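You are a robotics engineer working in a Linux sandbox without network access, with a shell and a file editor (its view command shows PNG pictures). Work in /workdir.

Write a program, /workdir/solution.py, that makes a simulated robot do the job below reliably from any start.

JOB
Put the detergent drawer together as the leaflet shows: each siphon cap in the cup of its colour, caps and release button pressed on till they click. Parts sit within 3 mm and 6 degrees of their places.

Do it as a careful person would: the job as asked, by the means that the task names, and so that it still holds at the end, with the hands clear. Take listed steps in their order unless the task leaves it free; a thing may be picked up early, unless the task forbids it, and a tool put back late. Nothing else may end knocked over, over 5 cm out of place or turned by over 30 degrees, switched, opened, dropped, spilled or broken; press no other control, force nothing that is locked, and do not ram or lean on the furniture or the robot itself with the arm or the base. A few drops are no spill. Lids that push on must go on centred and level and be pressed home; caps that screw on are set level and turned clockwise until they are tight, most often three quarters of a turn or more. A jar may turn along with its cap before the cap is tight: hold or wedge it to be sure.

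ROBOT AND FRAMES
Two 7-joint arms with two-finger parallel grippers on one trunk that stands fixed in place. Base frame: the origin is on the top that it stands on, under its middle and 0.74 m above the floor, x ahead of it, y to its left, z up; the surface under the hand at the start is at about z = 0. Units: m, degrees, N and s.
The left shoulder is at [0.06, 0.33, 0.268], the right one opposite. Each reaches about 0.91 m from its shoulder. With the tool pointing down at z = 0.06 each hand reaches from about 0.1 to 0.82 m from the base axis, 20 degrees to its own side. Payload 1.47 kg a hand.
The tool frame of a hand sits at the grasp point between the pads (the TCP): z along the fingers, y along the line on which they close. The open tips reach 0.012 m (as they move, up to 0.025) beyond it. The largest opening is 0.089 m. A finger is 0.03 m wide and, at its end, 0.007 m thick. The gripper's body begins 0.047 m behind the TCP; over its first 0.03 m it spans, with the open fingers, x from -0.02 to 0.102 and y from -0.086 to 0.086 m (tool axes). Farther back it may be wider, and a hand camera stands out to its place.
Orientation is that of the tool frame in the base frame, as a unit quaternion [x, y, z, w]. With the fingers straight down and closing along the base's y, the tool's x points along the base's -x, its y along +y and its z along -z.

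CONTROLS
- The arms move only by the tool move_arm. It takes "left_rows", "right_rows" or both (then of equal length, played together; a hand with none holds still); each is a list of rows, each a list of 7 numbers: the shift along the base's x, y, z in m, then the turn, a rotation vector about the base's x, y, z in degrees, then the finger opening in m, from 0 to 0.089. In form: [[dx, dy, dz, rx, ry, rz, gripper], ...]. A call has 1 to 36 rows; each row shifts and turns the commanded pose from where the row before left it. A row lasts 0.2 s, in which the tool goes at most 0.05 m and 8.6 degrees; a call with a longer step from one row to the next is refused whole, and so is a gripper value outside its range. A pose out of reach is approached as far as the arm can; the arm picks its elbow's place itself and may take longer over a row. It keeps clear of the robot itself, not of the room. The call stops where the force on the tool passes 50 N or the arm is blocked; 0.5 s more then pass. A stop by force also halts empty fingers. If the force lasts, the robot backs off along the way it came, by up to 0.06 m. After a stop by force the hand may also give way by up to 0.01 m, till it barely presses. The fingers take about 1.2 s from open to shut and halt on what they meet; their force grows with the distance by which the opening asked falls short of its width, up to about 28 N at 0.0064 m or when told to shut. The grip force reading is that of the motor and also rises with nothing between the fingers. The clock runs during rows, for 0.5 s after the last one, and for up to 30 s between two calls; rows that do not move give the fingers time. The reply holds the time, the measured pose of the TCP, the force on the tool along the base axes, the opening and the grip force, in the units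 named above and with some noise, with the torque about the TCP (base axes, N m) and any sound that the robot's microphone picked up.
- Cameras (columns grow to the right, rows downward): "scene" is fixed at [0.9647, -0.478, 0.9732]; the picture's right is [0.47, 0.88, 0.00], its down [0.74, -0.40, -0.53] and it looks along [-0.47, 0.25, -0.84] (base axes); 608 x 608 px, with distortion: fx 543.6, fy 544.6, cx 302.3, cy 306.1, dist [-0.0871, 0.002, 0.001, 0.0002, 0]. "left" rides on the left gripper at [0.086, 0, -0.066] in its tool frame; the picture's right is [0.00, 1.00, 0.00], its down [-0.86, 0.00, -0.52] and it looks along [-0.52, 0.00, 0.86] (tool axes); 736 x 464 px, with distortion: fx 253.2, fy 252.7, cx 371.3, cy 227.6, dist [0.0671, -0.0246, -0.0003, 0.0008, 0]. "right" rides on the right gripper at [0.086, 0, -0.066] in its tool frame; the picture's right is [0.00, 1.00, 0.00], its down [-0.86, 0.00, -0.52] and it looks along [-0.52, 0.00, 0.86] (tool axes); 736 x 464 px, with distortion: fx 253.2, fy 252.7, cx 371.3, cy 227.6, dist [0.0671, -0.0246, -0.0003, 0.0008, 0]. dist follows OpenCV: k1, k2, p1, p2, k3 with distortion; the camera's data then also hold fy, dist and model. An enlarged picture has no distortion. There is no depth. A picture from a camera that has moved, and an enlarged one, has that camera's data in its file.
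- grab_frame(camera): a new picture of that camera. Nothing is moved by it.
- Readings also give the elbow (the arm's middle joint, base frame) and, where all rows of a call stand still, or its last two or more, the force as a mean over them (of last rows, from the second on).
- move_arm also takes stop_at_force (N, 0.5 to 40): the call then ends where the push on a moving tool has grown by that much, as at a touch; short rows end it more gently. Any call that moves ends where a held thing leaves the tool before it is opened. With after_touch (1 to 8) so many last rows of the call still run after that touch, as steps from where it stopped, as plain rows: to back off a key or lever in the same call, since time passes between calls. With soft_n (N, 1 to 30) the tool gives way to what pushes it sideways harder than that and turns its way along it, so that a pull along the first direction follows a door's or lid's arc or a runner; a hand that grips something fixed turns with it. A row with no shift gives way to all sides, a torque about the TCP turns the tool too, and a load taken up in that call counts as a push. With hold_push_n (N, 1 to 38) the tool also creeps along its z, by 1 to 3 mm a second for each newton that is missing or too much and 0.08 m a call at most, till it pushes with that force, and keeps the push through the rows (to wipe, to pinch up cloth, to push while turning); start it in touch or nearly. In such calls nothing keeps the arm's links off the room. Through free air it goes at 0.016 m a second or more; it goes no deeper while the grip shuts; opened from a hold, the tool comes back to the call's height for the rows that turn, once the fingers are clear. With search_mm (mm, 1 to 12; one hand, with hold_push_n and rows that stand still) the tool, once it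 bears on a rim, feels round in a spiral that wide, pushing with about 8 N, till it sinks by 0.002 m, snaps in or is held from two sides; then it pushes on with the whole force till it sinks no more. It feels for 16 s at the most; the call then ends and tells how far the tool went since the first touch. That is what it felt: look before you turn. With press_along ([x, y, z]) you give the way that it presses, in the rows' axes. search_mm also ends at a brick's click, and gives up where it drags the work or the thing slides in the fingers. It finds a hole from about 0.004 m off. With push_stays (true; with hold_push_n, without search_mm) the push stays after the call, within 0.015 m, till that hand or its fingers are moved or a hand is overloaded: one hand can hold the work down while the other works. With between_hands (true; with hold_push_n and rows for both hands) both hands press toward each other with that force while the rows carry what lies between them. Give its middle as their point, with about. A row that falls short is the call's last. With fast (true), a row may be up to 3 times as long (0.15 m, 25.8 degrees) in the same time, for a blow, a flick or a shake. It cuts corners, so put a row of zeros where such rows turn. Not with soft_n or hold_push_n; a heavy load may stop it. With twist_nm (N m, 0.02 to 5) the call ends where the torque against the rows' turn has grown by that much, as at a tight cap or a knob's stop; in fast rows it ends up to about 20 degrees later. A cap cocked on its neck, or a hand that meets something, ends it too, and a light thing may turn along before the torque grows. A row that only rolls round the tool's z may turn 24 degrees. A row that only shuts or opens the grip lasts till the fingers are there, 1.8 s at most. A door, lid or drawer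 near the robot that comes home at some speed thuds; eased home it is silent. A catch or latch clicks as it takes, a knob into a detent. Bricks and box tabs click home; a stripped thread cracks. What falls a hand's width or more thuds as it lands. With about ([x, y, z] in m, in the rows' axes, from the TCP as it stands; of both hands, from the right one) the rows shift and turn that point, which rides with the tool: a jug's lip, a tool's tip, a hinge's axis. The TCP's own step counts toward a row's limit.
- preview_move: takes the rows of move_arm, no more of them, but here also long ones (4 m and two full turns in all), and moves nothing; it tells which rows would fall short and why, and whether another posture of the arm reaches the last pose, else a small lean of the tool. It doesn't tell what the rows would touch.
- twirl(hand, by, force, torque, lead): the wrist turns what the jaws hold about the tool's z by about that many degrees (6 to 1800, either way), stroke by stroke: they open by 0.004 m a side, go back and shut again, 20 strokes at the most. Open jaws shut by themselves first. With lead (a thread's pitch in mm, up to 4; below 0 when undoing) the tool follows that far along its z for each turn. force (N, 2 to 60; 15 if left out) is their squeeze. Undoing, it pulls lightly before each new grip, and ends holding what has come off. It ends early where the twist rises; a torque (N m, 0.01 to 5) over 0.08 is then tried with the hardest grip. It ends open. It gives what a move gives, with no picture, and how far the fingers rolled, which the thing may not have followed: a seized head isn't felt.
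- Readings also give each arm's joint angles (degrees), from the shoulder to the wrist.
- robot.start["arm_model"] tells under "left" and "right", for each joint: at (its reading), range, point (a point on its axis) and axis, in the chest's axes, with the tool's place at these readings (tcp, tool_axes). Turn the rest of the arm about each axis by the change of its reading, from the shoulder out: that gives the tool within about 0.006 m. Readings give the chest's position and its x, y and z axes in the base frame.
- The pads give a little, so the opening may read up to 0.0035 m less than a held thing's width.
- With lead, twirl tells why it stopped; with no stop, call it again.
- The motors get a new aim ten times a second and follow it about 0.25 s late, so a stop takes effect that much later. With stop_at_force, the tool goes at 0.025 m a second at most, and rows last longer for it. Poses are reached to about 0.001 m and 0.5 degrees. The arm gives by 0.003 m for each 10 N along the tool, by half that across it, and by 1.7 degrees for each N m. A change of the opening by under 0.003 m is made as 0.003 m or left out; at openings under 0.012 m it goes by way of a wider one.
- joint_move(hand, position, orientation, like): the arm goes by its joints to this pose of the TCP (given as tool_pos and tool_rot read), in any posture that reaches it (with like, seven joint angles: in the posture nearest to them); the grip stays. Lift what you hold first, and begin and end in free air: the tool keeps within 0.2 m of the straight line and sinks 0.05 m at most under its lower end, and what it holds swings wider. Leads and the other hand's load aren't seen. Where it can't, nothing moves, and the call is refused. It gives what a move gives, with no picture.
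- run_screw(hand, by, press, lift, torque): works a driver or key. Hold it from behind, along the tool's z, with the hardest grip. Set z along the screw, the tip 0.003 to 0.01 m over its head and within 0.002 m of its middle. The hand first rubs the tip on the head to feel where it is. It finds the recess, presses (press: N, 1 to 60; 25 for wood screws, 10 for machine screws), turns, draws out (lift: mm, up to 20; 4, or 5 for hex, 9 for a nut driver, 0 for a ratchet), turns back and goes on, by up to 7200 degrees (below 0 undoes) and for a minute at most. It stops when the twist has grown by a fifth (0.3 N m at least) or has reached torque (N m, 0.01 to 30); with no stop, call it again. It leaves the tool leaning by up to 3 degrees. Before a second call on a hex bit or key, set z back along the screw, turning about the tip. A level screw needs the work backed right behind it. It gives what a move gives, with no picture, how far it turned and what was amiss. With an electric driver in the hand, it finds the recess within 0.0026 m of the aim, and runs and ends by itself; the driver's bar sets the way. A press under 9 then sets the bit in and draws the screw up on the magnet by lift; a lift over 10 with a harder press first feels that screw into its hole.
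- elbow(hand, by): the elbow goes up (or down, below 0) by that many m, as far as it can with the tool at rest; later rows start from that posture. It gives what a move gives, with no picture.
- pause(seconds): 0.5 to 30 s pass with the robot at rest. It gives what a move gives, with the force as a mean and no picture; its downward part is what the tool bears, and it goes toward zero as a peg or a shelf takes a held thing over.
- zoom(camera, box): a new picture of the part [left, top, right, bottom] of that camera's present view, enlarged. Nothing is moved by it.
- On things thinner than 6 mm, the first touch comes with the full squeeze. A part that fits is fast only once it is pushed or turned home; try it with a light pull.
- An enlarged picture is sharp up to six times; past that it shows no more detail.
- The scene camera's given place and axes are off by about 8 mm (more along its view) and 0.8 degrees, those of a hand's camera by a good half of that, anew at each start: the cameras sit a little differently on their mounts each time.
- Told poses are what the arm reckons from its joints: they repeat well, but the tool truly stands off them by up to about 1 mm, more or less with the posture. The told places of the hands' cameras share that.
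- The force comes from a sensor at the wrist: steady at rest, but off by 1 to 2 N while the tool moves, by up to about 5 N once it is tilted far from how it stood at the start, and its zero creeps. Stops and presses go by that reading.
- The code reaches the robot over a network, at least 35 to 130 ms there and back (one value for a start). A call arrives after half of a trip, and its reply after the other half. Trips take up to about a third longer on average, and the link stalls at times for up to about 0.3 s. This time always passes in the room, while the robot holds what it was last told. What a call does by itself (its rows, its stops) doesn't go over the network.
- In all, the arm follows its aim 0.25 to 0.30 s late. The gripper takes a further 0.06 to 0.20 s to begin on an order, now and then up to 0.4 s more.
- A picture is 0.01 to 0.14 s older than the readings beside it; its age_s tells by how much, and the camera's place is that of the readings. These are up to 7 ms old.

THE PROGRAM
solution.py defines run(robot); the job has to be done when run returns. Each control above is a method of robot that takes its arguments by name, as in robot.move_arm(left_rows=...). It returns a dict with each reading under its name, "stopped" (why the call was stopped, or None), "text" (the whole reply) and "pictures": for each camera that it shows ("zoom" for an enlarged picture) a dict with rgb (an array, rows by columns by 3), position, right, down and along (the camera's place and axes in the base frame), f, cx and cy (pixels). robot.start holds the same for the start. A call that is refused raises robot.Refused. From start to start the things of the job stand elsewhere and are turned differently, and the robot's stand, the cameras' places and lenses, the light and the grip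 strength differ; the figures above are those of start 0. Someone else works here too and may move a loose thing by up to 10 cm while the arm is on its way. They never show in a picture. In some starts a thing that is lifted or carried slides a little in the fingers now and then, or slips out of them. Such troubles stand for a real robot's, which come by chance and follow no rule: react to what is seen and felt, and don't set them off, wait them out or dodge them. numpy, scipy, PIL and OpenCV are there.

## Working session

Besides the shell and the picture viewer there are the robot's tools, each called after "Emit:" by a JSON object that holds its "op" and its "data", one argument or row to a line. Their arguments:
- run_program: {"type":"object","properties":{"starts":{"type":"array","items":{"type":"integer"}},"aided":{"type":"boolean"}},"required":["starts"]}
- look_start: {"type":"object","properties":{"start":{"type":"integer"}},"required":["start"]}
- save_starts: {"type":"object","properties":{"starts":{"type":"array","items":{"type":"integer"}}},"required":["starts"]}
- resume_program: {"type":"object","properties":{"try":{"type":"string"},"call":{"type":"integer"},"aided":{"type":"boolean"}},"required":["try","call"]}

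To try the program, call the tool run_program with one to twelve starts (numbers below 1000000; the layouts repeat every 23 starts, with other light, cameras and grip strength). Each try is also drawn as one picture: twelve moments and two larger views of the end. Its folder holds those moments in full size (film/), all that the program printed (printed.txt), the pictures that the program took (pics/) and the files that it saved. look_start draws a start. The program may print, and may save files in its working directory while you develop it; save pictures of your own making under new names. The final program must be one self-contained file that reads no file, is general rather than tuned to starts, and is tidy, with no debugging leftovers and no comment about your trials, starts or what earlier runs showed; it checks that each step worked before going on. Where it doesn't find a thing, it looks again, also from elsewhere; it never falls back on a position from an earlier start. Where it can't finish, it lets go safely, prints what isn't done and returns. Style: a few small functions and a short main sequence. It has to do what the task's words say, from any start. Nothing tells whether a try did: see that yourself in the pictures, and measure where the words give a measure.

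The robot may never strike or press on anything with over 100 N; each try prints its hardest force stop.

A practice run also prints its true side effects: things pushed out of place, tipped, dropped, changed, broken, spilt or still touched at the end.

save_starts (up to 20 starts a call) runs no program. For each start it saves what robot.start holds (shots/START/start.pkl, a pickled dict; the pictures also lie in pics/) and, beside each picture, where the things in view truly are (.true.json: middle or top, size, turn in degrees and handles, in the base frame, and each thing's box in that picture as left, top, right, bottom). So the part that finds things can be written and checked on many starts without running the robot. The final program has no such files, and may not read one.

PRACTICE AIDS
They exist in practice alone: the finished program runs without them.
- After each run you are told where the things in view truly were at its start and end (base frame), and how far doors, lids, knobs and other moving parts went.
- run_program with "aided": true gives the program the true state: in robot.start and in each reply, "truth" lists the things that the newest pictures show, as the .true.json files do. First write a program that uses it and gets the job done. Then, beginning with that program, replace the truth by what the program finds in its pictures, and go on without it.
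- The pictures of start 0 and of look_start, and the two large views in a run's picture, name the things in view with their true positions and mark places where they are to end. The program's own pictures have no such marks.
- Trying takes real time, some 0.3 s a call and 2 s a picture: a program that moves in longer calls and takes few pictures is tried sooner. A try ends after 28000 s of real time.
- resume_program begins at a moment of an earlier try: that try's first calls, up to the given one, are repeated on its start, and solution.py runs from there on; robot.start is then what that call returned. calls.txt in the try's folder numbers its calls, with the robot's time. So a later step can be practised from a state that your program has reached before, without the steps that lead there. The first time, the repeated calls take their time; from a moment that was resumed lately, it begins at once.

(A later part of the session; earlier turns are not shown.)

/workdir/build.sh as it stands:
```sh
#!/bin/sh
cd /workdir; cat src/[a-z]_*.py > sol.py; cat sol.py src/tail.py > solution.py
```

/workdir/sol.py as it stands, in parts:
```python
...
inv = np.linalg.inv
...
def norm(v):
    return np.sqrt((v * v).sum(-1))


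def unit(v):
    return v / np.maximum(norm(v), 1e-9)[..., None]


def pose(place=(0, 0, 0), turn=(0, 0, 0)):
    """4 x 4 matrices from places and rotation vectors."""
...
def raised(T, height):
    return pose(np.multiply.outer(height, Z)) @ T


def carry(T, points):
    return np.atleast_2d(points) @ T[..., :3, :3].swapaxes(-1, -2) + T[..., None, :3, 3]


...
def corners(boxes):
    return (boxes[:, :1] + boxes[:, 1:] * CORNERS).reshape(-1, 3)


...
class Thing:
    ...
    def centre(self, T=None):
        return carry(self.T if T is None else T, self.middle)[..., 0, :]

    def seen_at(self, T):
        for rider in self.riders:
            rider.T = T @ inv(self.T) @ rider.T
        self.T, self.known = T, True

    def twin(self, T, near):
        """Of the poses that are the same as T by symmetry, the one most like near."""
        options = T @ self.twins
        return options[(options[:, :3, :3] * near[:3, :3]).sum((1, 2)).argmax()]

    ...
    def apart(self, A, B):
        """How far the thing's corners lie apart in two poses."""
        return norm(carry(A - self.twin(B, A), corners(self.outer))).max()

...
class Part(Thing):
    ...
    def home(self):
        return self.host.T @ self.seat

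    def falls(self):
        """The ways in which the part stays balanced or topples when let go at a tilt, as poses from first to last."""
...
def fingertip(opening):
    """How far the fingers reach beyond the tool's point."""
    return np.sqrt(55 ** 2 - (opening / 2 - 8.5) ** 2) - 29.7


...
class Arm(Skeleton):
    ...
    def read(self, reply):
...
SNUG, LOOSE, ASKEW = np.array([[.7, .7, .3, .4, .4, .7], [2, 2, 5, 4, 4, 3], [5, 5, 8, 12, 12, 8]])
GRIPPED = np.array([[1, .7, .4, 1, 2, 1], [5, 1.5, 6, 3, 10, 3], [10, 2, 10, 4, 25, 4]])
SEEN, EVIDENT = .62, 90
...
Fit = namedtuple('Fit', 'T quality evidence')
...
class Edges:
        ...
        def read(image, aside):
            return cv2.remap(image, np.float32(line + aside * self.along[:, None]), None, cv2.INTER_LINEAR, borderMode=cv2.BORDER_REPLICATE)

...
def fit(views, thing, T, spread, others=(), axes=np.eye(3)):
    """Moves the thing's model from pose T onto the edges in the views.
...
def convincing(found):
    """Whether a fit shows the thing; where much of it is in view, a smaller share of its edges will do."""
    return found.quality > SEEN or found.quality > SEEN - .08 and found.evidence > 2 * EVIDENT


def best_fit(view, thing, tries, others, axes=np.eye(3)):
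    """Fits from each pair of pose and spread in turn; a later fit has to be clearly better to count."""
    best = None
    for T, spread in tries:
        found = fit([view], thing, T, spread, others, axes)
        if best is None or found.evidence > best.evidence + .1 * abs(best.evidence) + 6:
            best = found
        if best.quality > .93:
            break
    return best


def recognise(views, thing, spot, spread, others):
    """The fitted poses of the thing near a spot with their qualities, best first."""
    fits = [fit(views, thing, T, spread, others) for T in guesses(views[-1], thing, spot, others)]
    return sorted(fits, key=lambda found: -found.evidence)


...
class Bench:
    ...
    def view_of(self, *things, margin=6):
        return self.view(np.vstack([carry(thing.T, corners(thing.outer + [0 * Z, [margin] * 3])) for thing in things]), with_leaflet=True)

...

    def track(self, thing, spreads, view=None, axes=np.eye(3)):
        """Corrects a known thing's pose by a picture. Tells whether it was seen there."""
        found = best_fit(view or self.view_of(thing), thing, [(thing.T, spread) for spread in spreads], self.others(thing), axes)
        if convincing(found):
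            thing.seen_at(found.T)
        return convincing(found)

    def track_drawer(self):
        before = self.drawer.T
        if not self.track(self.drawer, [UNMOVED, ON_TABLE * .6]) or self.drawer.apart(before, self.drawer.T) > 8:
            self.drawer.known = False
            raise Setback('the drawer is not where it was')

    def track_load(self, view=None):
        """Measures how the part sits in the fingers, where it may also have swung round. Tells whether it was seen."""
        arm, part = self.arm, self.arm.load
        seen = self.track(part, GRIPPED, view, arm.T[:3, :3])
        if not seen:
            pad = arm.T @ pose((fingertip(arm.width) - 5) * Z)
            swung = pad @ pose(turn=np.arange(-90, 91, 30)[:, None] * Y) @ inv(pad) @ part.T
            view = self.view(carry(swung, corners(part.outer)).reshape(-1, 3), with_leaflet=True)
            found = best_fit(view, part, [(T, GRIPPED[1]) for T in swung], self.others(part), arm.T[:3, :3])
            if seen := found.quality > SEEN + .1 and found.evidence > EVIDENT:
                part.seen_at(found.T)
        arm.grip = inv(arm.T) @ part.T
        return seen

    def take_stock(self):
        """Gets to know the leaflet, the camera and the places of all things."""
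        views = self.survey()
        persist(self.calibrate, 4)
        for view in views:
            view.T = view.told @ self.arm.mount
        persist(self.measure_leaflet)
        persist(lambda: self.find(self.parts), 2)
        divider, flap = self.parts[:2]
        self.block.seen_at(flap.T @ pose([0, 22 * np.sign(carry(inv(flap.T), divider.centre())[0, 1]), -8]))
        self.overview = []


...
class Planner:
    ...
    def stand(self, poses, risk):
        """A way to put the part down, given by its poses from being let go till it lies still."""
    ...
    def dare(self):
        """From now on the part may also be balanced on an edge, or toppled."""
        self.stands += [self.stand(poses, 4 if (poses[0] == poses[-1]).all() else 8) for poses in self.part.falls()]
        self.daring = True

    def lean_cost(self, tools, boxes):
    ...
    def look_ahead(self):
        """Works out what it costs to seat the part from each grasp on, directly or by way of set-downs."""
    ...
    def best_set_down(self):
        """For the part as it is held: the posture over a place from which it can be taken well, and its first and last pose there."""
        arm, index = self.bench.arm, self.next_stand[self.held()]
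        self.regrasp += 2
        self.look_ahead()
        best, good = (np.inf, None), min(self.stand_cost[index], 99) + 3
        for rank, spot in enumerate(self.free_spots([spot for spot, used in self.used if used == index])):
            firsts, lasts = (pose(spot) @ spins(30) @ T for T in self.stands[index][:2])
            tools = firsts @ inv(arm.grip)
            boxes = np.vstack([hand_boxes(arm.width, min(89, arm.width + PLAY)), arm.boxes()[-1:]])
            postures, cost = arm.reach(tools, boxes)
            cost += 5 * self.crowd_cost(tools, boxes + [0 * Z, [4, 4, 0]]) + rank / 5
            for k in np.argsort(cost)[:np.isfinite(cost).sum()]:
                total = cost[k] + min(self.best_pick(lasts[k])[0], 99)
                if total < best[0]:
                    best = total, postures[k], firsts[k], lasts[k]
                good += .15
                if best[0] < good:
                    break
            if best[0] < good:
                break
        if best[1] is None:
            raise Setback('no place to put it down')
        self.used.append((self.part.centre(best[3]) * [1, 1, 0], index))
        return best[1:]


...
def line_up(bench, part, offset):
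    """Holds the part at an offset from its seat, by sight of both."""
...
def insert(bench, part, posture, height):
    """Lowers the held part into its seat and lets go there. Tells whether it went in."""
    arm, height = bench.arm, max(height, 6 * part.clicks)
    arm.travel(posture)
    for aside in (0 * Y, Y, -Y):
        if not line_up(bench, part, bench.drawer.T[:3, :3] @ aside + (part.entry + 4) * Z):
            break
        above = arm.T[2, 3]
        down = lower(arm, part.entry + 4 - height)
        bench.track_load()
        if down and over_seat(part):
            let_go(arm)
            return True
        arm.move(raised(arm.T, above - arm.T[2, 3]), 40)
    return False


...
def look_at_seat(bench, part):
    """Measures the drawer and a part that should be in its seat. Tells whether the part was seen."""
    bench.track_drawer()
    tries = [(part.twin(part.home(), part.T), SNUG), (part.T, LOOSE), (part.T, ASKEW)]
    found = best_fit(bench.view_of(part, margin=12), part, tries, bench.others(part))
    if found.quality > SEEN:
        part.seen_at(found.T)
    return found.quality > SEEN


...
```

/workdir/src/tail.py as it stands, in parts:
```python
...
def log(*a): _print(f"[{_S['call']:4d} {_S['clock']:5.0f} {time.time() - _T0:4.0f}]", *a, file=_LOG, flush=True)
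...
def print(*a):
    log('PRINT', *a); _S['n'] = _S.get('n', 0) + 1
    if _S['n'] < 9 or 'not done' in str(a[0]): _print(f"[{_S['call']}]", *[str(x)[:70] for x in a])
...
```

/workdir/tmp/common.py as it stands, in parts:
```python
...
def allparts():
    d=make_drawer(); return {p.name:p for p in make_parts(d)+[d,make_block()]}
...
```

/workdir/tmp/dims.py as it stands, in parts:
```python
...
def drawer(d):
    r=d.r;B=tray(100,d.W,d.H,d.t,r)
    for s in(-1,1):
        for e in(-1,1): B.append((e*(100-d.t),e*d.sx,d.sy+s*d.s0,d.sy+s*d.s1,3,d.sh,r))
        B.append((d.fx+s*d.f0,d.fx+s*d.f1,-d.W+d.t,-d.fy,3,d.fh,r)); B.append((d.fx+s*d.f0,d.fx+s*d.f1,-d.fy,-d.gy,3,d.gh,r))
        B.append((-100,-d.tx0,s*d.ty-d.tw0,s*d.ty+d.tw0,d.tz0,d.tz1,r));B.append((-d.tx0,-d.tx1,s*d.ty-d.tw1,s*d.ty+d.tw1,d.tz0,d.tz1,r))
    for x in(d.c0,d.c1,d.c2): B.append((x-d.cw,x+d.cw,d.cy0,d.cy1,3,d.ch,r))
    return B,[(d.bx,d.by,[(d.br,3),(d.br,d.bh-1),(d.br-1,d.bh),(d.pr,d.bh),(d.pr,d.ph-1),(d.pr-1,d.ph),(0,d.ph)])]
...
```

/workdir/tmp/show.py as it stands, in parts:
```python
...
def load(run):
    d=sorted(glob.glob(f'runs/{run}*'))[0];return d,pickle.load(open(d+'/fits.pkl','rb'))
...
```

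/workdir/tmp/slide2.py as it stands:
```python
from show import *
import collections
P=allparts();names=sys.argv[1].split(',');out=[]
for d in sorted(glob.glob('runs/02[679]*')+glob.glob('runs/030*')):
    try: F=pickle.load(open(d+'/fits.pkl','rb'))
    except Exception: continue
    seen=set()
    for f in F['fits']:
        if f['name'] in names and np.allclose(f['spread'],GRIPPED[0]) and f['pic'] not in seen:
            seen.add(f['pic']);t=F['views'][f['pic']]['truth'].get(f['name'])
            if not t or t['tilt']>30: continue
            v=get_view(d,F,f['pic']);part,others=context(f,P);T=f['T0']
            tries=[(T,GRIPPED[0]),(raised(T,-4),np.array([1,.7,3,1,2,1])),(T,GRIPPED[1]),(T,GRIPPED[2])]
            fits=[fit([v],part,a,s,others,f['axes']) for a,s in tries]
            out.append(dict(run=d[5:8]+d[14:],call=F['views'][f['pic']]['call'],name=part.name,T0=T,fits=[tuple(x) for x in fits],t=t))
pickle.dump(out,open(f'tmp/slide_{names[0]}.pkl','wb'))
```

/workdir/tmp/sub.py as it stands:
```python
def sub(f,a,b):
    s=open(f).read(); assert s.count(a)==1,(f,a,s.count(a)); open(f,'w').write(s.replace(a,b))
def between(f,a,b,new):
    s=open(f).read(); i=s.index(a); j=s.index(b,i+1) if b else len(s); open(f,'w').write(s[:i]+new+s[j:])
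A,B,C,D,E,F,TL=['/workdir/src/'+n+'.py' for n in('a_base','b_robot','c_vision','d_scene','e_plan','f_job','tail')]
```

```bash
cd /workdir && (python3 tmp/slide2.py "blue cap,green cap,button" & python3 tmp/slide2.py "front,cover,blue cup,green cup"; wait); cat > tmp/slide3.py <<'EOF'
from common import *
P=allparts()
for name in sys.argv[1].split(','):
  R=pickle.load(open(f'tmp/slide_{name}.pkl','rb'));print(name,len(R))
  def choose(fits,idx,margins):
    best=None
    for k,m in zip(idx,margins):
        f=Fit(*fits[k])
        if best is None or f.evidence>best[1].evidence+m*(.1*abs(best[1].evidence)+6): best=k,f
        if best[1].quality>.93: break
    return best
  for r in R:
    part=P[r['name']]
    a=choose(r['fits'],[0,2,3],[0,1,1]);b=choose(r['fits'],[0,1,2,3],[0,1,4,4])
    if part.apart(a[1].T,b[1].T)>1.5 and len(part.twins)<3 or norm(carry(a[1].T-b[1].T,np.array([0*Z,25*Z]))).max()>1:
        c=1000*np.array(r['t']['centre']);e=lambda T:f"{(part.centre(T)-c).round(1)} t{np.degrees(np.arccos(min(1,T[2,2]))):.0f}"
        print(r['name'],r['run'],r['call'],'tilt',r['t']['tilt'],'| old',a[0],e(a[1].T),'| new',b[0],e(b[1].T),'|',[(round(float(f[1]),2),round(f[2])) for f in r['fits']])
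EOF
python3 tmp/slide3.py "blue cap,front"
```

```text
blue cap 579
green cap 02621 312 tilt 25 | old 3 [-2.8 -1.5 -6.5] t57 | new 2 [ -6.8  -3.3 -11.1] t88 | [(0.15, -74), (0.2, -70), (0.46, -8), (0.51, 2)]
button 0268 330 tilt 2 | old 2 [-3.8  7.   4.3] t7 | new 0 [-4.4  8.3  2.4] t3 | [(0.51, 1), (0.54, 6), (0.57, 11), (0.53, 4)]
green cap 027130 301 tilt 0 | old 2 [-0.8  1.6  0.1] t2 | new 0 [-1.6  1.4  0.1] t1 | [(0.82, 36), (0.85, 43), (0.9, 48), (0.84, 42)]
green cap 030211 230 tilt 26 | old 3 [ 1.2  3.  -5.9] t56 | new 2 [  2.   10.1 -14.6] t84 | [(0.16, -72), (0.18, -74), (0.43, -13), (0.49, -2)]
front 659
front 02621 582 tilt 1 | old 2 [ 0.1 -2.9  1.7] t1 | new 0 [ 0.4 -2.7  0.2] t0 | [(0.73, 183), (0.73, 187), (0.78, 228), (0.72, 180)]
front 0268 530 tilt 1 | old 2 [ 2.4  1.5 -3. ] t1 | new 1 [ 3.3  2.1 -3. ] t2 | [(0.7, 145), (0.89, 277), (0.85, 244), (0.71, 145)]
front 027116 375 tilt 0 | old 0 [-0.7  1.1 -1.1] t0 | new 1 [-0.7  1.1 -2.3] t1 | [(0.8, 240), (0.84, 277), (0.82, 256), (0.78, 224)]
front 027116 378 tilt 1 | old 0 [-1.1  1.  -1.6] t0 | new 1 [-1.1  0.9 -2.7] t1 | [(0.79, 231), (0.83, 269), (0.8, 240), (0.81, 249)]
front 027118 372 tilt 1 | old 3 [ 0.5 -1.   1.4] t2 | new 0 [ 0.7 -0.9  4.1] t1 | [(0.74, 193), (0.74, 214), (0.68, 148), (0.76, 221)]
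front 027118 378 tilt 1 | old 2 [ 1.4 -0.6  1.2] t2 | new 1 [ 0.7  0.3 -1.4] t0 | [(0.66, 137), (0.69, 166), (0.75, 211), (0.74, 211)]
front 027125 592 tilt 1 | old 2 [ 0.6 -2.8 -0.1] t9 | new 0 [ 1.7 -0.3  0.4] t1 | [(0.66, 148), (0.59, 90), (0.7, 195), (0.63, 123)]
front 027128 356 tilt 2 | old 2 [-5.2  1.9 -4.1] t4 | new 0 [-2.7  0.2 -3.7] t1 | [(0.76, 181), (0.7, 152), (0.81, 220), (0.77, 199)]
front 027130 409 tilt 0 | old 2 [-1.9  1.2  2.1] t1 | new 0 [-2.   0.6 -0.3] t0 | [(0.72, 168), (0.72, 170), (0.76, 204), (0.72, 173)]
front 029138 607 tilt 4 | old 0 [-1.9 -0.7 -0.6] t3 | new 1 [-1.9 -1.  -1.3] t3 | [(0.73, 271), (0.75, 307), (0.74, 283), (0.74, 280)]
front 029138 624 tilt 0 | old 0 [-1.4 -1.  -0.7] t1 | new 1 [-0.9 -1.3 -3.6] t1 | [(0.81, 258), (0.85, 304), (0.84, 276), (0.8, 257)]
front 029138 627 tilt 0 | old 0 [-2.5 -1.9 -0.6] t1 | new 1 [-3.1 -0.8 -2.1] t1 | [(0.83, 280), (0.87, 324), (0.85, 250), (0.79, 247)]
front 029139 557 tilt 1 | old 3 [-2.3 -3.5 -0.6] t6 | new 1 [-0.7 -0.9 -0.6] t0 | [(0.77, 241), (0.82, 283), (0.73, 214), (0.76, 293)]
front 029145 589 tilt 1 | old 2 [-1.5  1.  -2.6] t2 | new 1 [-2.1  1.  -4.8] t2 | [(0.74, 212), (0.83, 307), (0.8, 271), (0.75, 296)]
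front 029145 636 tilt 4 | old 2 [-1.4  0.9  0.1] t2 | new 1 [-0.7 -0.7 -2. ] t4 | [(0.6, 115), (0.79, 360), (0.71, 234), (0.7, 224)]
front 029145 711 tilt 1 | old 0 [ 1.1  0.4 -1.1] t2 | new 1 [ 1.1 -0.7 -2.2] t2 | [(0.9, 291), (0.92, 347), (0.88, 287), (0.9, 291)]
front 030200 376 tilt 0 | old 3 [ 1.2  0.8 -0.7] t1 | new 0 [ 1.7  1.1 -0.1] t0 | [(0.88, 131), (0.83, 120), (0.83, 114), (0.96, 156)]
front 030202 437 tilt 3 | old 2 [-2.1  1.7 -0.4] t0 | new 1 [-2.1  1.7 -1.2] t2 | [(0.85, 155), (0.95, 204), (0.91, 183), (0.95, 196)]
front 030204 383 tilt 1 | old 2 [-0.1 -3.7 -1.7] t3 | new 1 [ 0.1 -2.5 -0.5] t1 | [(0.76, 214), (0.89, 339), (0.88, 308), (0.87, 312)]
front 030204 386 tilt 2 | old 0 [ 0.6 -2.  -1.3] t1 | new 1 [ 0.9 -1.9 -1.6] t2 | [(0.92, 351), (0.97, 402), (0.92, 349), (0.9, 327)]
blue cup 030205 132 tilt 0 | old 2 [-2.  -1.4 -2. ] t1 | new 0 [-2.2 -1.4 -0.9] t1 | [(0.7, 52), (0.6, 23), (0.76, 68), (0.74, 61)]
green cup 030205 169 tilt 0 | old 0 [-1.  -3.1 -0.9] t1 | new 1 [-1.2 -2.1 -0.2] t0 | [(0.65, 55), (0.69, 74), (0.64, 52), (0.66, 58)]
front 030205 474 tilt 1 | old 2 [-2.1 -2.7 -1.5] t2 | new 0 [-2.2 -2.7 -3.6] t1 | [(0.76, 205), (0.75, 202), (0.8, 239), (0.75, 198)]
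front 030208 436 tilt 2 | old 0 [-1.9  0.4 -3.3] t0 | new 1 [-1.6  0.9 -2.4] t1 | [(0.9, 380), (0.94, 430), (0.94, 419), (0.86, 326)]
front 030208 442 tilt 2 | old 2 [-2.6  2.1 -1.3] t4 | new 1 [-2.7  1.8 -2.4] t2 | [(0.8, 257), (0.93, 357), (0.92, 342), (0.93, 351)]
front 030211 403 tilt 0 | old 0 [ 0.5 -2.1 -1.3] t1 | new 1 [ 0.9 -1.9 -2.9] t1 | [(0.79, 214), (0.82, 245), (0.79, 221), (0.8, 224)]
front 030211 461 tilt 0 | old 2 [ 1.6  0.  -0.9] t1 | new 0 [ 1.2 -0.3 -1.7] t2 | [(0.74, 264), (0.7, 226), (0.78, 312), (0.67, 184)]
front 030211 463 tilt 1 | old 2 [ 2.6 -0.1  0.2] t1 | new 1 [ 3.5 -1.  -1.6] t1 | [(0.69, 205), (0.77, 308), (0.76, 283), (0.75, 276)]
front 030211 478 tilt 1 | old 3 [ 0.8 -2.2 -1.5] t3 | new 0 [ 3.2 -0.9 -2.3] t3 | [(0.86, 274), (0.84, 265), (0.82, 241), (0.89, 313)]
front 030211 483 tilt 2 | old 0 [ 2.7 -1.8 -2.2] t1 | new 1 [ 2.7 -2.3 -1.6] t2 | [(0.82, 249), (0.88, 295), (0.86, 272), (0.85, 262)]
```

```bash
cd /workdir && W=150 tmp/lg 029_start145 645 716 | grep -v "joint_move\|fit drawer\|n1 d\[0. 0. 1.5" | cut -c1-175 | head -90
```

```text
[645 1103 3870] LOOK front
[645 1103 3870] IDENTIFY ['front'] [525. 475. 29.]
[646 1103 3873] rec front q0.98 e456 c[529.8 472.6 28.2] yaw-28.5 z[0.01, -0.0, 1.0] ERR[-0.2 0.6 -0.8] yaw-29.0 tilt0
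[646 1103 3873] fit front q0.99 e471 c[529.7 472.6 28.] yaw-28.5 z[0.01, 0.0, 1.0] d[4.7 -2.4 -1.] r[-0.1 0.4 1.5] ERR[-0.3 0.6 -1.] yaw-29.0 tilt0
[646 1103 3873] fit front q0.97 e456 c[529.7 472.4 28.1] yaw-28.5 z[0.01, -0.0, 1.0] d[4.7 -2.6 -0.9] r[0.1 0.3 1.5] ERR[-0.3 0.4 -0.9] yaw-29.0 tilt0
[647 1106 3879] LOOK front
[647 1106 3879] IDENTIFY ['front'] [529.7 472.6 28.]
[648 1106 3882] rec front q0.99 e476 c[529.8 472.9 28.2] yaw-28.6 z[0.0, -0.0, 1.0] ERR[-0.2 0.9 -0.8] yaw-29.0 tilt0
[648 1106 3882] fit front q0.99 e477 c[529.7 472.9 27.6] yaw-28.6 z[0.01, 0.0, 1.0] d[-0. 0.4 -0.3] r[0. 0.2 -0.] ERR[-0.3 0.9 -1.4] yaw-29.0 tilt0
[648 1106 3882] fit front q0.99 e477 c[529.7 472.9 27.7] yaw-28.6 z[0.01, 0.0, 1.0] d[-0. 0.4 -0.2] r[0. 0.1 -0.] ERR[-0.3 0.9 -1.3] yaw-29.0 tilt0
[650 1109 3887] mv l n5 d[0.1 0.6 -43.7] r[0.2 0.3 0.1] o20.0 -> p [499.1 415.4 90.2] F [-0.2 0.1 -0.3] w19.6 g0.1 
[651 1109 3889] fit front q0.96 e416 c[529.5 473. 27.9] yaw-28.6 z[0.01, -0.0, 1.0] d[-0.2 0. 0.3] r[0.2 0.2 0.] ERR[-0.5 1. -1.1] yaw-29.0 tilt0
[652 1111 3894] mv l n6 d[0.6 -0.1 -23.7] r[0.1 0.2 0.2] o20.0 saf=5 -> p [499.9 415.4 67.3] F [-0.2 0.4 -0.8] w19.6 g0.1 
[653 1112 3899] mv l n1 d[0. 0. 0.] o0.0 -> p [499.8 415.4 67.1] F [-0.1 0.2 -0.7] w11.7 g27.6 
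[654 1114 3908] mv l n7 d[0. 0. 91.] o0.0 -> p [499.7 415.8 158.8] F [-0.1 0. -1.4] w11.7 g28.0 
[655 1114 3909] fit front q0.87 e265 c[528.8 473.9 120.] yaw-28.2 z[0.03, -0.01, 1.0] d[-0.5 0.2 -0.1] r[0.2 0.9 0.] ERR[-1.2 0.9 -1.] yaw-28.0 tilt0
[655 1114 3910] fit front q0.93 e332 c[528.6 471.5 118.1] yaw-28.1 z[0.0, 0.01, 1.0] d[-0.7 -2.1 -2.] r[-0.9 -0.7 0.2] ERR[-1.4 -1.5 -2.9] yaw-28.0 ti
[655 1114 3910] grasp w 12.0 cost 3.1 onward 10.5 lean 1.0
[655 1114 3910] INSERT front
[661 1122 3942] LINE_UP front [0. 0. 50.]
[663 1122 3949] fit front q0.92 e339 c[174.2 371.1 121.] yaw21.8 z[0.0, -0.0, 1.0] d[-0.4 0.7 0.5] r[0.2 0.1 0.] ERR[0.2 -0.9 -3.] yaw22.0 tilt1
[663 1122 3949] fit front q0.90 e314 c[173.4 372.7 121.3] yaw21.8 z[0.0, 0.01, 1.0] d[-1.2 2.3 0.8] r[-0.4 0.1 0.] ERR[-0.6 0.7 -2.7] yaw22.0 tilt1
[663 1122 3949] fit front q0.93 e351 c[174.1 371.2 121.1] yaw21.8 z[0.0, -0.0, 1.0] d[-0.5 0.8 0.6] r[0.1 0.1 0.] ERR[0.1 -0.8 -2.9] yaw22.0 tilt1
[664 1124 3954] mv l n3 d[0.4 1.5 -40.8] r[-0.3 0.1 -0.] o0.0 -> p [197.9 313.6 119.6] F [-0.1 1.1 -1.2] w11.7 g27.7 
[666 1124 3960] fit front q0.89 e314 c[173.9 373.2 79.9] yaw21.8 z[-0.0, -0.0, 1.0] d[0. 0.2 -0.] r[-0.1 -0.2 -0.] ERR[0.9 0.2 -3.1] yaw22.0 tilt1
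[666 1124 3960] fit front q0.89 e311 c[173.8 373.2 79.9] yaw21.8 z[-0.0, -0.0, 1.0] d[-0. 0.2 -0.] r[-0.1 -0.2 -0.1] ERR[0.8 0.2 -3.1] yaw22.0 tilt1
[666 1124 3960] fit front q0.88 e286 c[173.8 373.3 80.] yaw21.8 z[-0.0, 0.0, 1.0] d[-0. 0.3 -0.] r[-0.1 -0.2 -0.1] ERR[0.8 0.3 -3.] yaw22.0 tilt1
[667 1126 3963] mv l n1 d[1.1 -0.7 0.1] r[-0.2 0.4 0.1] o0.0 -> p [199.2 313.1 120.4] F [0. 0.5 -1.4] w11.7 g27.9 
[667 1126 3963] LOWER
[668 1128 3973] mv l n20 d[0. 0. -23.5] o0.0 saf=2.5 -> p [199.8 312.9 109.] F [-0.1 0.5 -0.3] w11.7 g27.5 stopped in row 12 (left hand): force by as 
[669 1131 3990] mv l n12 d[0. 0. 0.] o0.0 hold_push_n=2.5 press_along=[0, 0, -1] -> p [199.5 311.8 109.] F [-0.4 -0.2 2.5] w11.7 g27.8 
[671 1133 3998] mv l n31 d[0. 0. -36.3] o0.0 saf=2.5 -> p [200.1 312.5 109.2] F [-0.4 0.7 -0.6] w11.7 g27.7 stopped in row 3 (left hand): force by as 
[672 1136 4015] mv l n12 d[0. 0. 0.] o0.0 hold_push_n=2.5 press_along=[0, 0, -1] -> p [199.8 312.2 109.2] F [-1.2 -0.5 3.2] w11.7 g27.5 
[674 1138 4024] mv l n31 d[0. 0. -36.3] o0.0 saf=2.5 -> p [199.6 312.1 109.2] F [-0.6 0.4 -0.4] w11.7 g28.0 stopped in row 2 (left hand): force by as 
[675 1141 4040] mv l n12 d[0. 0. 0.] o0.0 hold_push_n=2.5 press_along=[0, 0, -1] -> p [199.1 312.5 109.2] F [0.2 -0.1 -0.2] w11.7 g27.9 
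[677 1143 4048] mv l n31 d[0. 0. -36.3] o0.0 saf=2.5 -> p [199.7 312.2 109.1] F [0. -0.2 -0.5] w11.7 g27.3 stopped in row 3 (left hand): force by as m
[678 1143 4050] fit front q0.91 e328 c[174.8 371.6 69.1] yaw22.2 z[0.01, 0.01, 1.0] d[-0. -0.1 0.1] r[-0.1 0.2 0.] ERR[0.8 -0.4 -2.9] yaw22.0 tilt1
[678 1143 4050] fit front q0.91 e326 c[174.8 371.6 69.1] yaw22.2 z[0.02, 0.01, 1.0] d[-0.1 -0.1 0.1] r[-0.1 0.3 0.] ERR[0.8 -0.4 -2.9] yaw22.0 tilt1
[678 1143 4050] fit front q0.91 e317 c[174.8 371.7 69.1] yaw22.2 z[0.01, 0.01, 1.0] d[-0.1 -0. 0.2] r[-0.1 0.2 0.] ERR[0.8 -0.3 -2.9] yaw22.0 tilt1
[679 1144 4054] mv l n2 d[0. 0. 11.8] o0.0 -> p [199.8 312.2 120.9] F [-0.4 0.8 -1.8] w11.7 g28.1 
[679 1144 4054] LINE_UP front [-0.4 0.9 50.]
[681 1144 4059] fit front q0.92 e336 c[174.9 371.3 80.9] yaw22.2 z[0.02, 0.01, 1.0] d[0. -0.2 -0.] r[-0. 0.1 0.] ERR[0.9 -0.7 -2.1] yaw22.0 tilt2
[681 1144 4059] fit front q0.91 e306 c[174.8 371.4 81.] yaw22.2 z[0.02, 0.01, 1.0] d[-0. -0.1 0.1] r[0. 0.1 -0.] ERR[0.8 -0.6 -2.] yaw22.0 tilt2
[681 1144 4059] fit front q0.92 e333 c[174.9 371.3 80.9] yaw22.2 z[0.02, 0.0, 1.0] d[0. -0.2 -0.] r[0. 0.1 0.] ERR[0.9 -0.7 -2.1] yaw22.0 tilt2
[682 1146 4062] mv l n1 d[-1.4 2.2 -0.8] r[0.2 -0.6 -0.6] o0.0 -> p [198. 314.7 120.3] F [-0.2 0.4 -1.6] w11.7 g27.5 
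[684 1146 4067] fit front q0.90 e323 c[174.1 374.2 79.9] yaw21.7 z[0.0, 0.0, 1.0] d[-0. 0.1 -0.1] r[-0.1 -0.1 0.] ERR[0.1 -0.8 -3.1] yaw22.0 tilt1
[684 1146 4067] fit front q0.90 e318 c[174.1 374.2 79.9] yaw21.7 z[0.0, 0.0, 1.0] d[-0. 0.1 -0.2] r[-0.1 -0.1 0.] ERR[0.1 -0.8 -3.1] yaw22.0 tilt1
[684 1146 4067] fit front q0.89 e316 c[174.1 374.2 79.9] yaw21.7 z[0.0, 0.0, 1.0] d[0. 0.1 -0.2] r[-0. -0.2 0.] ERR[0.1 -0.8 -3.1] yaw22.0 tilt1
[685 1147 4071] mv l n1 d[0.2 -0.4 -0.3] r[0.1 0.2 -0.1] o0.0 -> p [198. 314.8 120.2] F [-0.2 0.4 -1.5] w11.7 g28.6 
[685 1147 4071] LOWER
[686 1150 4081] mv l n20 d[0. 0. -23.5] o0.0 saf=2.5 -> p [197.9 314.4 109.] F [0. 0.1 -0.3] w11.7 g27.9 stopped in row 11 (left hand): force by as mu
[687 1153 4096] mv l n12 d[0. 0. 0.] o0.0 hold_push_n=2.5 press_along=[0, 0, -1] -> p [198.4 314. 109.] F [-0.2 0. 0.1] w11.7 g28.0 
[689 1155 4104] mv l n31 d[0. 0. -36.4] o0.0 saf=2.5 -> p [199. 313.8 108.9] F [0. 0.5 -0.4] w11.7 g27.7 stopped in row 3 (left hand): force by as muc
[690 1158 4121] mv l n12 d[0. 0. 0.] o0.0 hold_push_n=2.5 press_along=[0, 0, -1] -> p [197.7 314.7 108.8] F [0.1 0.4 0.] w11.7 g27.8 
[692 1160 4126] mv l n31 d[0. 0. -36.3] o0.0 saf=2.5 -> p [197.8 314.4 109.] F [-0.3 0.4 -0.1] w11.7 g27.6 stopped in row 3 (left hand): force by as m
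[693 1163 4141] mv l n12 d[0. 0. 0.] o0.0 hold_push_n=2.5 press_along=[0, 0, -1] -> p [198.4 314.1 108.9] F [0.6 -0.6 2.5] w11.7 g28.5 
[695 1165 4149] mv l n31 d[0. 0. -36.4] o0.0 saf=2.5 -> p [198.7 314.2 108.9] F [0. 0.5 -0.3] w11.7 g27.6 stopped in row 3 (left hand): force by as mu
[696 1165 4150] fit front q0.89 e302 c[174.6 373.7 68.8] yaw21.6 z[0.01, 0.01, 1.0] d[-0.1 0.2 0.2] r[0. 0.1 -0.] ERR[0.6 -0.3 -2.2] yaw21.0 tilt1
[696 1165 4150] fit front q0.91 e313 c[174.2 374.8 69.1] yaw21.6 z[0.0, 0.02, 1.0] d[-0.5 1.2 0.4] r[-0.6 -0.1 -0.] ERR[0.2 0.8 -1.9] yaw21.0 tilt1
[696 1165 4150] fit front q0.90 e311 c[174.1 375.2 69.2] yaw21.6 z[-0.0, 0.01, 1.0] d[-0.5 1.7 0.5] r[-0.3 -0.3 -0.] ERR[0.1 1.2 -1.8] yaw21.0 tilt1
[697 1166 4155] mv l n2 d[0. 0. 11.1] o0.0 -> p [198.1 314. 119.9] F [-0.4 0. -1.1] w11.7 g28.0 
[697 1166 4155] LINE_UP front [0.4 -0.9 50.]
[699 1166 4159] fit front q0.93 e344 c[174.3 373.5 79.6] yaw21.6 z[0.01, 0.01, 1.0] d[0.1 -0.2 -0.] ERR[0.3 -0.5 -2.4] yaw21.0 tilt1
[699 1166 4159] fit front q0.92 e343 c[174.3 373.4 79.6] yaw21.6 z[0.01, 0.01, 1.0] d[0.1 -0.2 -0.] ERR[0.3 -0.6 -2.4] yaw21.0 tilt1
[699 1166 4159] fit front q0.92 e339 c[174.3 373.4 79.6] yaw21.6 z[0.01, 0.01, 1.0] d[0.1 -0.2 -0.] ERR[0.3 -0.6 -2.4] yaw21.0 tilt1
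[700 1168 4162] mv l n1 d[0.8 -0.9 -0.2] r[0.3 -0. -0.3] o0.0 -> p [199. 313.8 119.7] F [-0.2 0.2 -0.8] w11.7 g28.1 
[700 1168 4162] LOWER
[701 1170 4170] mv l n20 d[0. 0. -23.5] o0.0 saf=2.5 -> p [198.9 313.3 108.8] F [-0.4 0. -0.3] w11.7 g27.6 stopped in row 11 (left hand): force by as 
[702 1173 4184] mv l n12 d[0. 0. 0.] o0.0 hold_push_n=2.5 press_along=[0, 0, -1] -> p [199. 313.3 108.8] F [0.6 -0.2 2.7] w11.7 g28.2 
[704 1175 4192] mv l n31 d[0. 0. -36.9] o0.0 saf=2.5 -> p [199.1 313.2 108.9] F [0.5 0.6 0.] w11.7 g27.6 stopped in row 3 (left hand): force by as muc
[705 1178 4208] mv l n12 d[0. 0. 0.] o0.0 hold_push_n=2.5 press_along=[0, 0, -1] -> p [199. 313.6 108.1] F [0.1 -0.5 0.6] w11.7 g27.9 
[707 1180 4219] mv l n31 d[0. 0. -36.5] o0.0 saf=2.5 -> p [199.2 313.5 107.1] F [0. 0.5 -1.3] w11.7 g27.5 stopped in row 4 (left hand): force by as mu
[708 1183 4235] mv l n12 d[0. 0. 0.] o0.0 hold_push_n=2.5 press_along=[0, 0, -1] -> p [199.1 313.1 97.] F [-0.3 -0.2 -0.9] w11.7 g27.8 
[710 1189 4252] mv l n22 d[0. 0. -25.3] o0.0 saf=2.5 -> p [199.2 313.4 73.8] F [0. 0.5 -1.1] w11.7 g27.6 
[711 1189 4254] fit front q0.84 e261 c[175.5 373.1 33.3] yaw21.2 z[0.01, 0.01, 1.0] d[-0.2 -0.1 -1.] r[-0.5 0.6 0.] ERR[0.5 0.1 -0.7] yaw21.0 tilt1
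[711 1189 4254] fit front q0.93 e321 c[175.7 373. 31.9] yaw21.2 z[-0.0, 0.04, 1.0] d[-0.1 -0.3 -2.4] r[-2.6 -0.5 -0.] ERR[0.7 -0. -2.1] yaw21.0 tilt1
[711 1189 4254] fit front q0.91 e324 c[176.3 371.7 31.8] yaw21.3 z[-0.01, 0.04, 1.0] d[0.5 -1.6 -2.5] r[-2.3 -0.7 0.1] ERR[1.3 -1.3 -2.2] yaw21.0 tilt
[712 1190 4258] mv l n1 d[0. 0. 0.] o19.7 -> p [199.2 313.4 73.9] F [-0.4 0.4 -0.7] w19.6 g0.1 
[713 1192 4261] mv l n3 d[0. 0. 41.1] o19.7 -> p [198.8 313.7 115.2] F [0.1 0.6 -0.7] w19.6 g0.0 
[714 1193 4265] mv l n1 d[0. 0. 0.] o89.0 -> p [198.9 313.6 115.] F [0.2 0.5 -0.6] w88.9 g0.0 
[714 1193 4265] -> True 5.7 [0.3 -1. 2.1]
[714 1193 4265] LOOK_AT_SEAT front
[716 1193 4269] fit front q0.87 e367 c[174.4 374.6 29.5] yaw21.3 z[0.01, 0.01, 1.0] d[0.1 0.2 -0.5] r[-0.1 0.1 0.1] ERR[-0.6 0.6 -0.5] yaw21.0 tilt0
[716 1193 4269] fit front q0.96 e385 c[175.8 374. 26.7] yaw21.5 z[-0.06, 0.05, 1.0] d[0.2 1. -5.2] r[-0. -3.2 0.3] ERR[0.8 0. -3.3] yaw21.0 tilt0
[716 1193 4269] fit front q0.98 e398 c[175.8 374.5 29.1] yaw21.1 z[-0.03, -0.02, 1.0] d[0.1 1.5 -2.8] r[3.8 -1.5 -0.1] ERR[0.8 0.5 -0.9] yaw21.0 tilt0
[716 1193 4269] -> True 0.6 [0.2 0.1 -0.5]
[716 1193 4269] RECOVER
```

```bash
cd /workdir && cat > tmp/e.py <<'EOF'
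from sub import *
sub(C,"GRIPPED = np.array([[1, .7, .4, 1, 2, 1], [5, 1.5, 6, 3, 10, 3], [10, 2, 10, 4, 25, 4]])",
      "GRIPPED, SLID, SHIFTED, SWUNG = np.array([[1, .7, .4, 1, 2, 1], [1, .7, 3, 1, 2, 1], [5, 1.5, 6, 3, 10, 3], [10, 2, 10, 4, 25, 4]])")
between(C,"def best_fit(","def recognise(",'''def best_fit(view, thing, tries, others, axes=np.eye(3)):
    """Fits from each try in turn: a pose, its spread, and by how many tenths the fit has to beat the earlier ones."""
    best = None
    for T, spread, margin in tries:
        found = fit([view], thing, T, spread, others, axes)
        if best is None or found.evidence > best.evidence + margin * (abs(best.evidence) / 10 + 6):
            best = found
        if best.quality > .93:
            break
    return best


''')
between(D,"    def track(self","    def track_drawer",'''    def track(self, thing, spreads, view=None):
        """Corrects a known thing's pose by a picture. Tells whether it was seen there."""
        found = best_fit(view or self.view_of(thing), thing, [(thing.T, spread, 1) for spread in spreads], self.others(thing))
        if convincing(found):
            thing.seen_at(found.T)
        return convincing(found)

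''')
between(D,"    def track_load(self","    def take_stock",'''    def track_load(self, view=None):
        """Measures how the part sits in the fingers, where it may have slid down or swung round. Tells whether it was seen."""
        arm, part = self.arm, self.arm.load
        others, axes = self.others(part), arm.T[:3, :3]
        tries = [(part.T, GRIPPED, 0), (raised(part.T, -4), SLID, 1), (part.T, SHIFTED, 4), (part.T, SWUNG, 4)]
        found = best_fit(view or self.view_of(part), part, tries, others, axes)
        seen = convincing(found)
        if not seen:
            pad = arm.T @ pose((fingertip(arm.width) - 5) * Z)
            swung = pad @ pose(turn=np.arange(-90, 91, 30)[:, None] * Y) @ inv(pad) @ part.T
            view = self.view(carry(swung, corners(part.outer)).reshape(-1, 3), with_leaflet=True)
            found = best_fit(view, part, [(T, SHIFTED, 0) for T in swung], others, axes)
            seen = found.quality > SEEN + .1 and found.evidence > EVIDENT
        if seen:
            part.seen_at(found.T)
        arm.grip = inv(arm.T) @ part.T
        return seen

''')
sub(F,"tries = [(part.twin(part.home(), part.T), SNUG), (part.T, LOOSE), (part.T, ASKEW)]","tries = [(part.twin(part.home(), part.T), SNUG, 0), (part.T, LOOSE, 1), (part.T, ASKEW, 1)]")
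sub(F,"""    for aside in (0 * Y, Y, -Y):
        if not line_up(bench, part, bench.drawer.T[:3, :3] @ aside + (part.entry + 4) * Z):""","""    for aside in (0, 2, -2):
        if not line_up(bench, part, aside * unit(arm.T[:3, 0] * [1, 1, 0]) + (part.entry + 4) * Z):""")
sub(F,'''    """Lowers the held part into its seat and lets go there. Tells whether it went in."""''','''    """Lowers the held part into its seat and lets go there. Tells whether it went in.

    Later attempts aim a little nearer to the camera and farther from it, as that is what the camera tells least well.
    """''')
sub(E,'''        self.stands += [self.stand(poses, 4 if (poses[0] == poses[-1]).all() else 8) for poses in self.part.falls()]
        self.daring = True
''','''        if not self.daring:
            self.stands += [self.stand(poses, 4 if (poses[0] == poses[-1]).all() else 8) for poses in self.part.falls()]
        self.daring = True
''')
sub(E,'''        if best[1] is None:
            raise''','''        if best[1] is None:
            self.dare()
            self.look_ahead()
            raise''')
EOF
python3 tmp/e.py; ./build.sh; cat > tmp/slips.py <<'EOF'
import glob,re,sys
for pat in sys.argv[1:]:
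  for f in sorted(glob.glob(f'runs/{pat}*/log.txt')):
    run=f.split('/')[1];L=open(f).read().split('\n');phase='';t0=0
    for k,l in enumerate(L):
        m=re.match(r'\[ *(\d+) +(\d+) +\d+\] +(.*)',l)
        if not m: continue
        c,t,s=int(m[1]),int(m[2]),m[3]
        if re.match('PICK_UP|INSERT|LINE_UP|LOWER|SET_DOWN|PRESS',s): phase=s.split()[0]
        if 'n1 d[0. 0. 0.]' in s and ' o0.0' in s and phase=='PICK_UP': t0=t;c0=c
        if s.startswith('PRINT') and ('slipped' in s or 'left the tool' in s):
            last=next(x for x in L[k::-1] if '-> p' in x);p=re.search(r'-> p \[(.*?)\]',last)[1]
            un=next((x for x in L[k:] if 'UNEARTH' in x),'');u=re.search(r'(q\S+ e\S+) c\[(.*?)\].*?(ERR\[.*?\])?( yaw\S+ tilt\d+)?$',un)
            print(run[:3]+run[9:],c,s[6:16],phase,f'{t-t0}s {c-c0}calls',last.split(']')[1].split()[0],'p',p,'|',u and (u[1],u[2],u[4]))
EOF
python3 tmp/slips.py 026 027 030
```

```text
02621 142 green cup: INSERT 8s 7calls joint_move p  347.  -520.2  166.  | ('q0.86 e658', ' 324.4 -573.6   27.8', ' yaw-59.0 tilt90')
02621 200 green cup: PICK_UP 2s 1calls move_arm p  375.4 -615.7  125.7 | ('q0.93 e1276', ' 353.4 -585.9   15.3', ' yaw167.0 tilt0')
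02621 351 green cap: INSERT 4s 3calls joint_move p  407.8 -686.5  175.7 | ('q0.94 e395', ' 413.8 -678.7    7.5', ' yaw-170.0 tilt90')
02621 374 green cap: SET_DOWN 16s 6calls move_arm p  424.6 -632.7   59.4 | ('q0.97 e417', ' 314.1 -683.2    7.2', ' yaw90.0 tilt90')
0268 131 green cup: PICK_UP 2s 1calls move_arm p  488.7 -684.9  108.6 | ('q0.97 e1236', ' 490.  -691.5   15.9', ' yaw95.0 tilt0')
0268 379 front: it  PICK_UP 3s 1calls move_arm p  155.9 -159.9  187.6 | ('q0.87 e1168', ' 124.2 -132.    12.8', ' yaw-71.0 tilt90')
0268 467 front: it  PICK_UP 2s 1calls move_arm p 169.7  90.3 158.6 | ('q0.93 e1874', '262.9 105.3  10.7', ' yaw137.0 tilt80')
0268 483 front: it  PICK_UP 1s 1calls move_arm p 238.7  75.6 103.1 | ('q0.94 e1821', '258.4 105.   10.6', ' yaw139.0 tilt80')
0269 179 blue cap:  PICK_UP 2s 1calls move_arm p  488.1 -443.2  142.5 | ('q0.97 e413', ' 391.5 -492.6    7.8', ' yaw-48.0 tilt90')
027122 291 green cap: PICK_UP 1s 1calls move_arm p 376.  225.4 132.4 | ('q0.88 e314', '375.8 225.5  21.5', ' yaw32.0 tilt0')
027122 341 cover: it  INSERT 4s 3calls joint_move p 576.9 480.1 249.  | ('q0.89 e1007', '680.  508.6   9.1', ' yaw-35.0 tilt169')
027125 570 front: it  PICK_UP 2s 1calls move_arm p 248.9  78.  137.7 | ('q0.85 e1132', '232.2  38.3  12.4', ' yaw52.0 tilt90')
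027132 160 blue cap:  SET_DOWN 12s 5calls move_arm p  495.5 -364.3   50.8 | ('q0.79 e254', ' 455.9 -337.1    7.5', ' yaw-117.0 tilt90')
027133 95 flap: it h INSERT 3s 3calls joint_move p  347.  -317.9  158.3 | ('q0.73 e236', ' 379.7 -334.3   27.1', ' yaw37.0 tilt90')
027134 163 green cup: PICK_UP 1s 1calls move_arm p 448.2 442.9 114.7 | ('q0.97 e1349', '420.3 418.9  15.8', ' yaw-92.0 tilt0')
027134 278 green cap: SET_DOWN 8s 3calls joint_move p 391.  454.9 116.7 | ('q0.82 e45', '403.5 294.6  55.1', ' yaw-66.0 tilt90')
030200 174 blue cap:  PICK_UP 2s 1calls move_arm p 275.4 297.5 141.5 | ('q0.92 e372', '267.  285.1   7.9', ' yaw-45.0 tilt90')
030202 180 blue cap:  INSERT 4s 3calls joint_move p  397.6 -496.4  172.3 | ('q0.92 e343', ' 355.6 -510.3   21.8', ' yaw0.0 tilt0')
030206 257 green cap: SET_DOWN 11s 3calls joint_move p 356.3  60.4 193.6 | ('q0.94 e387', '352.6  77.8   8.2', ' yaw94.0 tilt90')
030206 274 green cap: PICK_UP 2s 1calls move_arm p 364.5  77.9 116.4 | ('q0.39 e-15', '313.4 229.9  11.8', ' yaw-58.0 tilt90')
030206 354 cover: it  INSERT 6s 3calls joint_move p 374.5 336.5 120.2 | ('q0.87 e1388', '371.9 337.8  45.1', ' yaw-40.0 tilt0')
030206 375 button: it SET_DOWN 13s 4calls joint_move p 477.2 573.5 130.  | ('q0.00 e-1000', '645.7 559.7   9.1', ' yaw-74.0 tilt180')
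030206 475 front: it  PICK_UP 2s 1calls move_arm p 647.2 479.5 122.1 | ('q0.89 e1293', '701.  456.8  28.4', ' yaw67.0 tilt0')
030211 407 front: it  SET_DOWN 14s 6calls move_arm p 179.  204.1 146.8 | ('q0.93 e1620', '156.6 257.1  10.7', ' yaw-75.0 tilt80')
```

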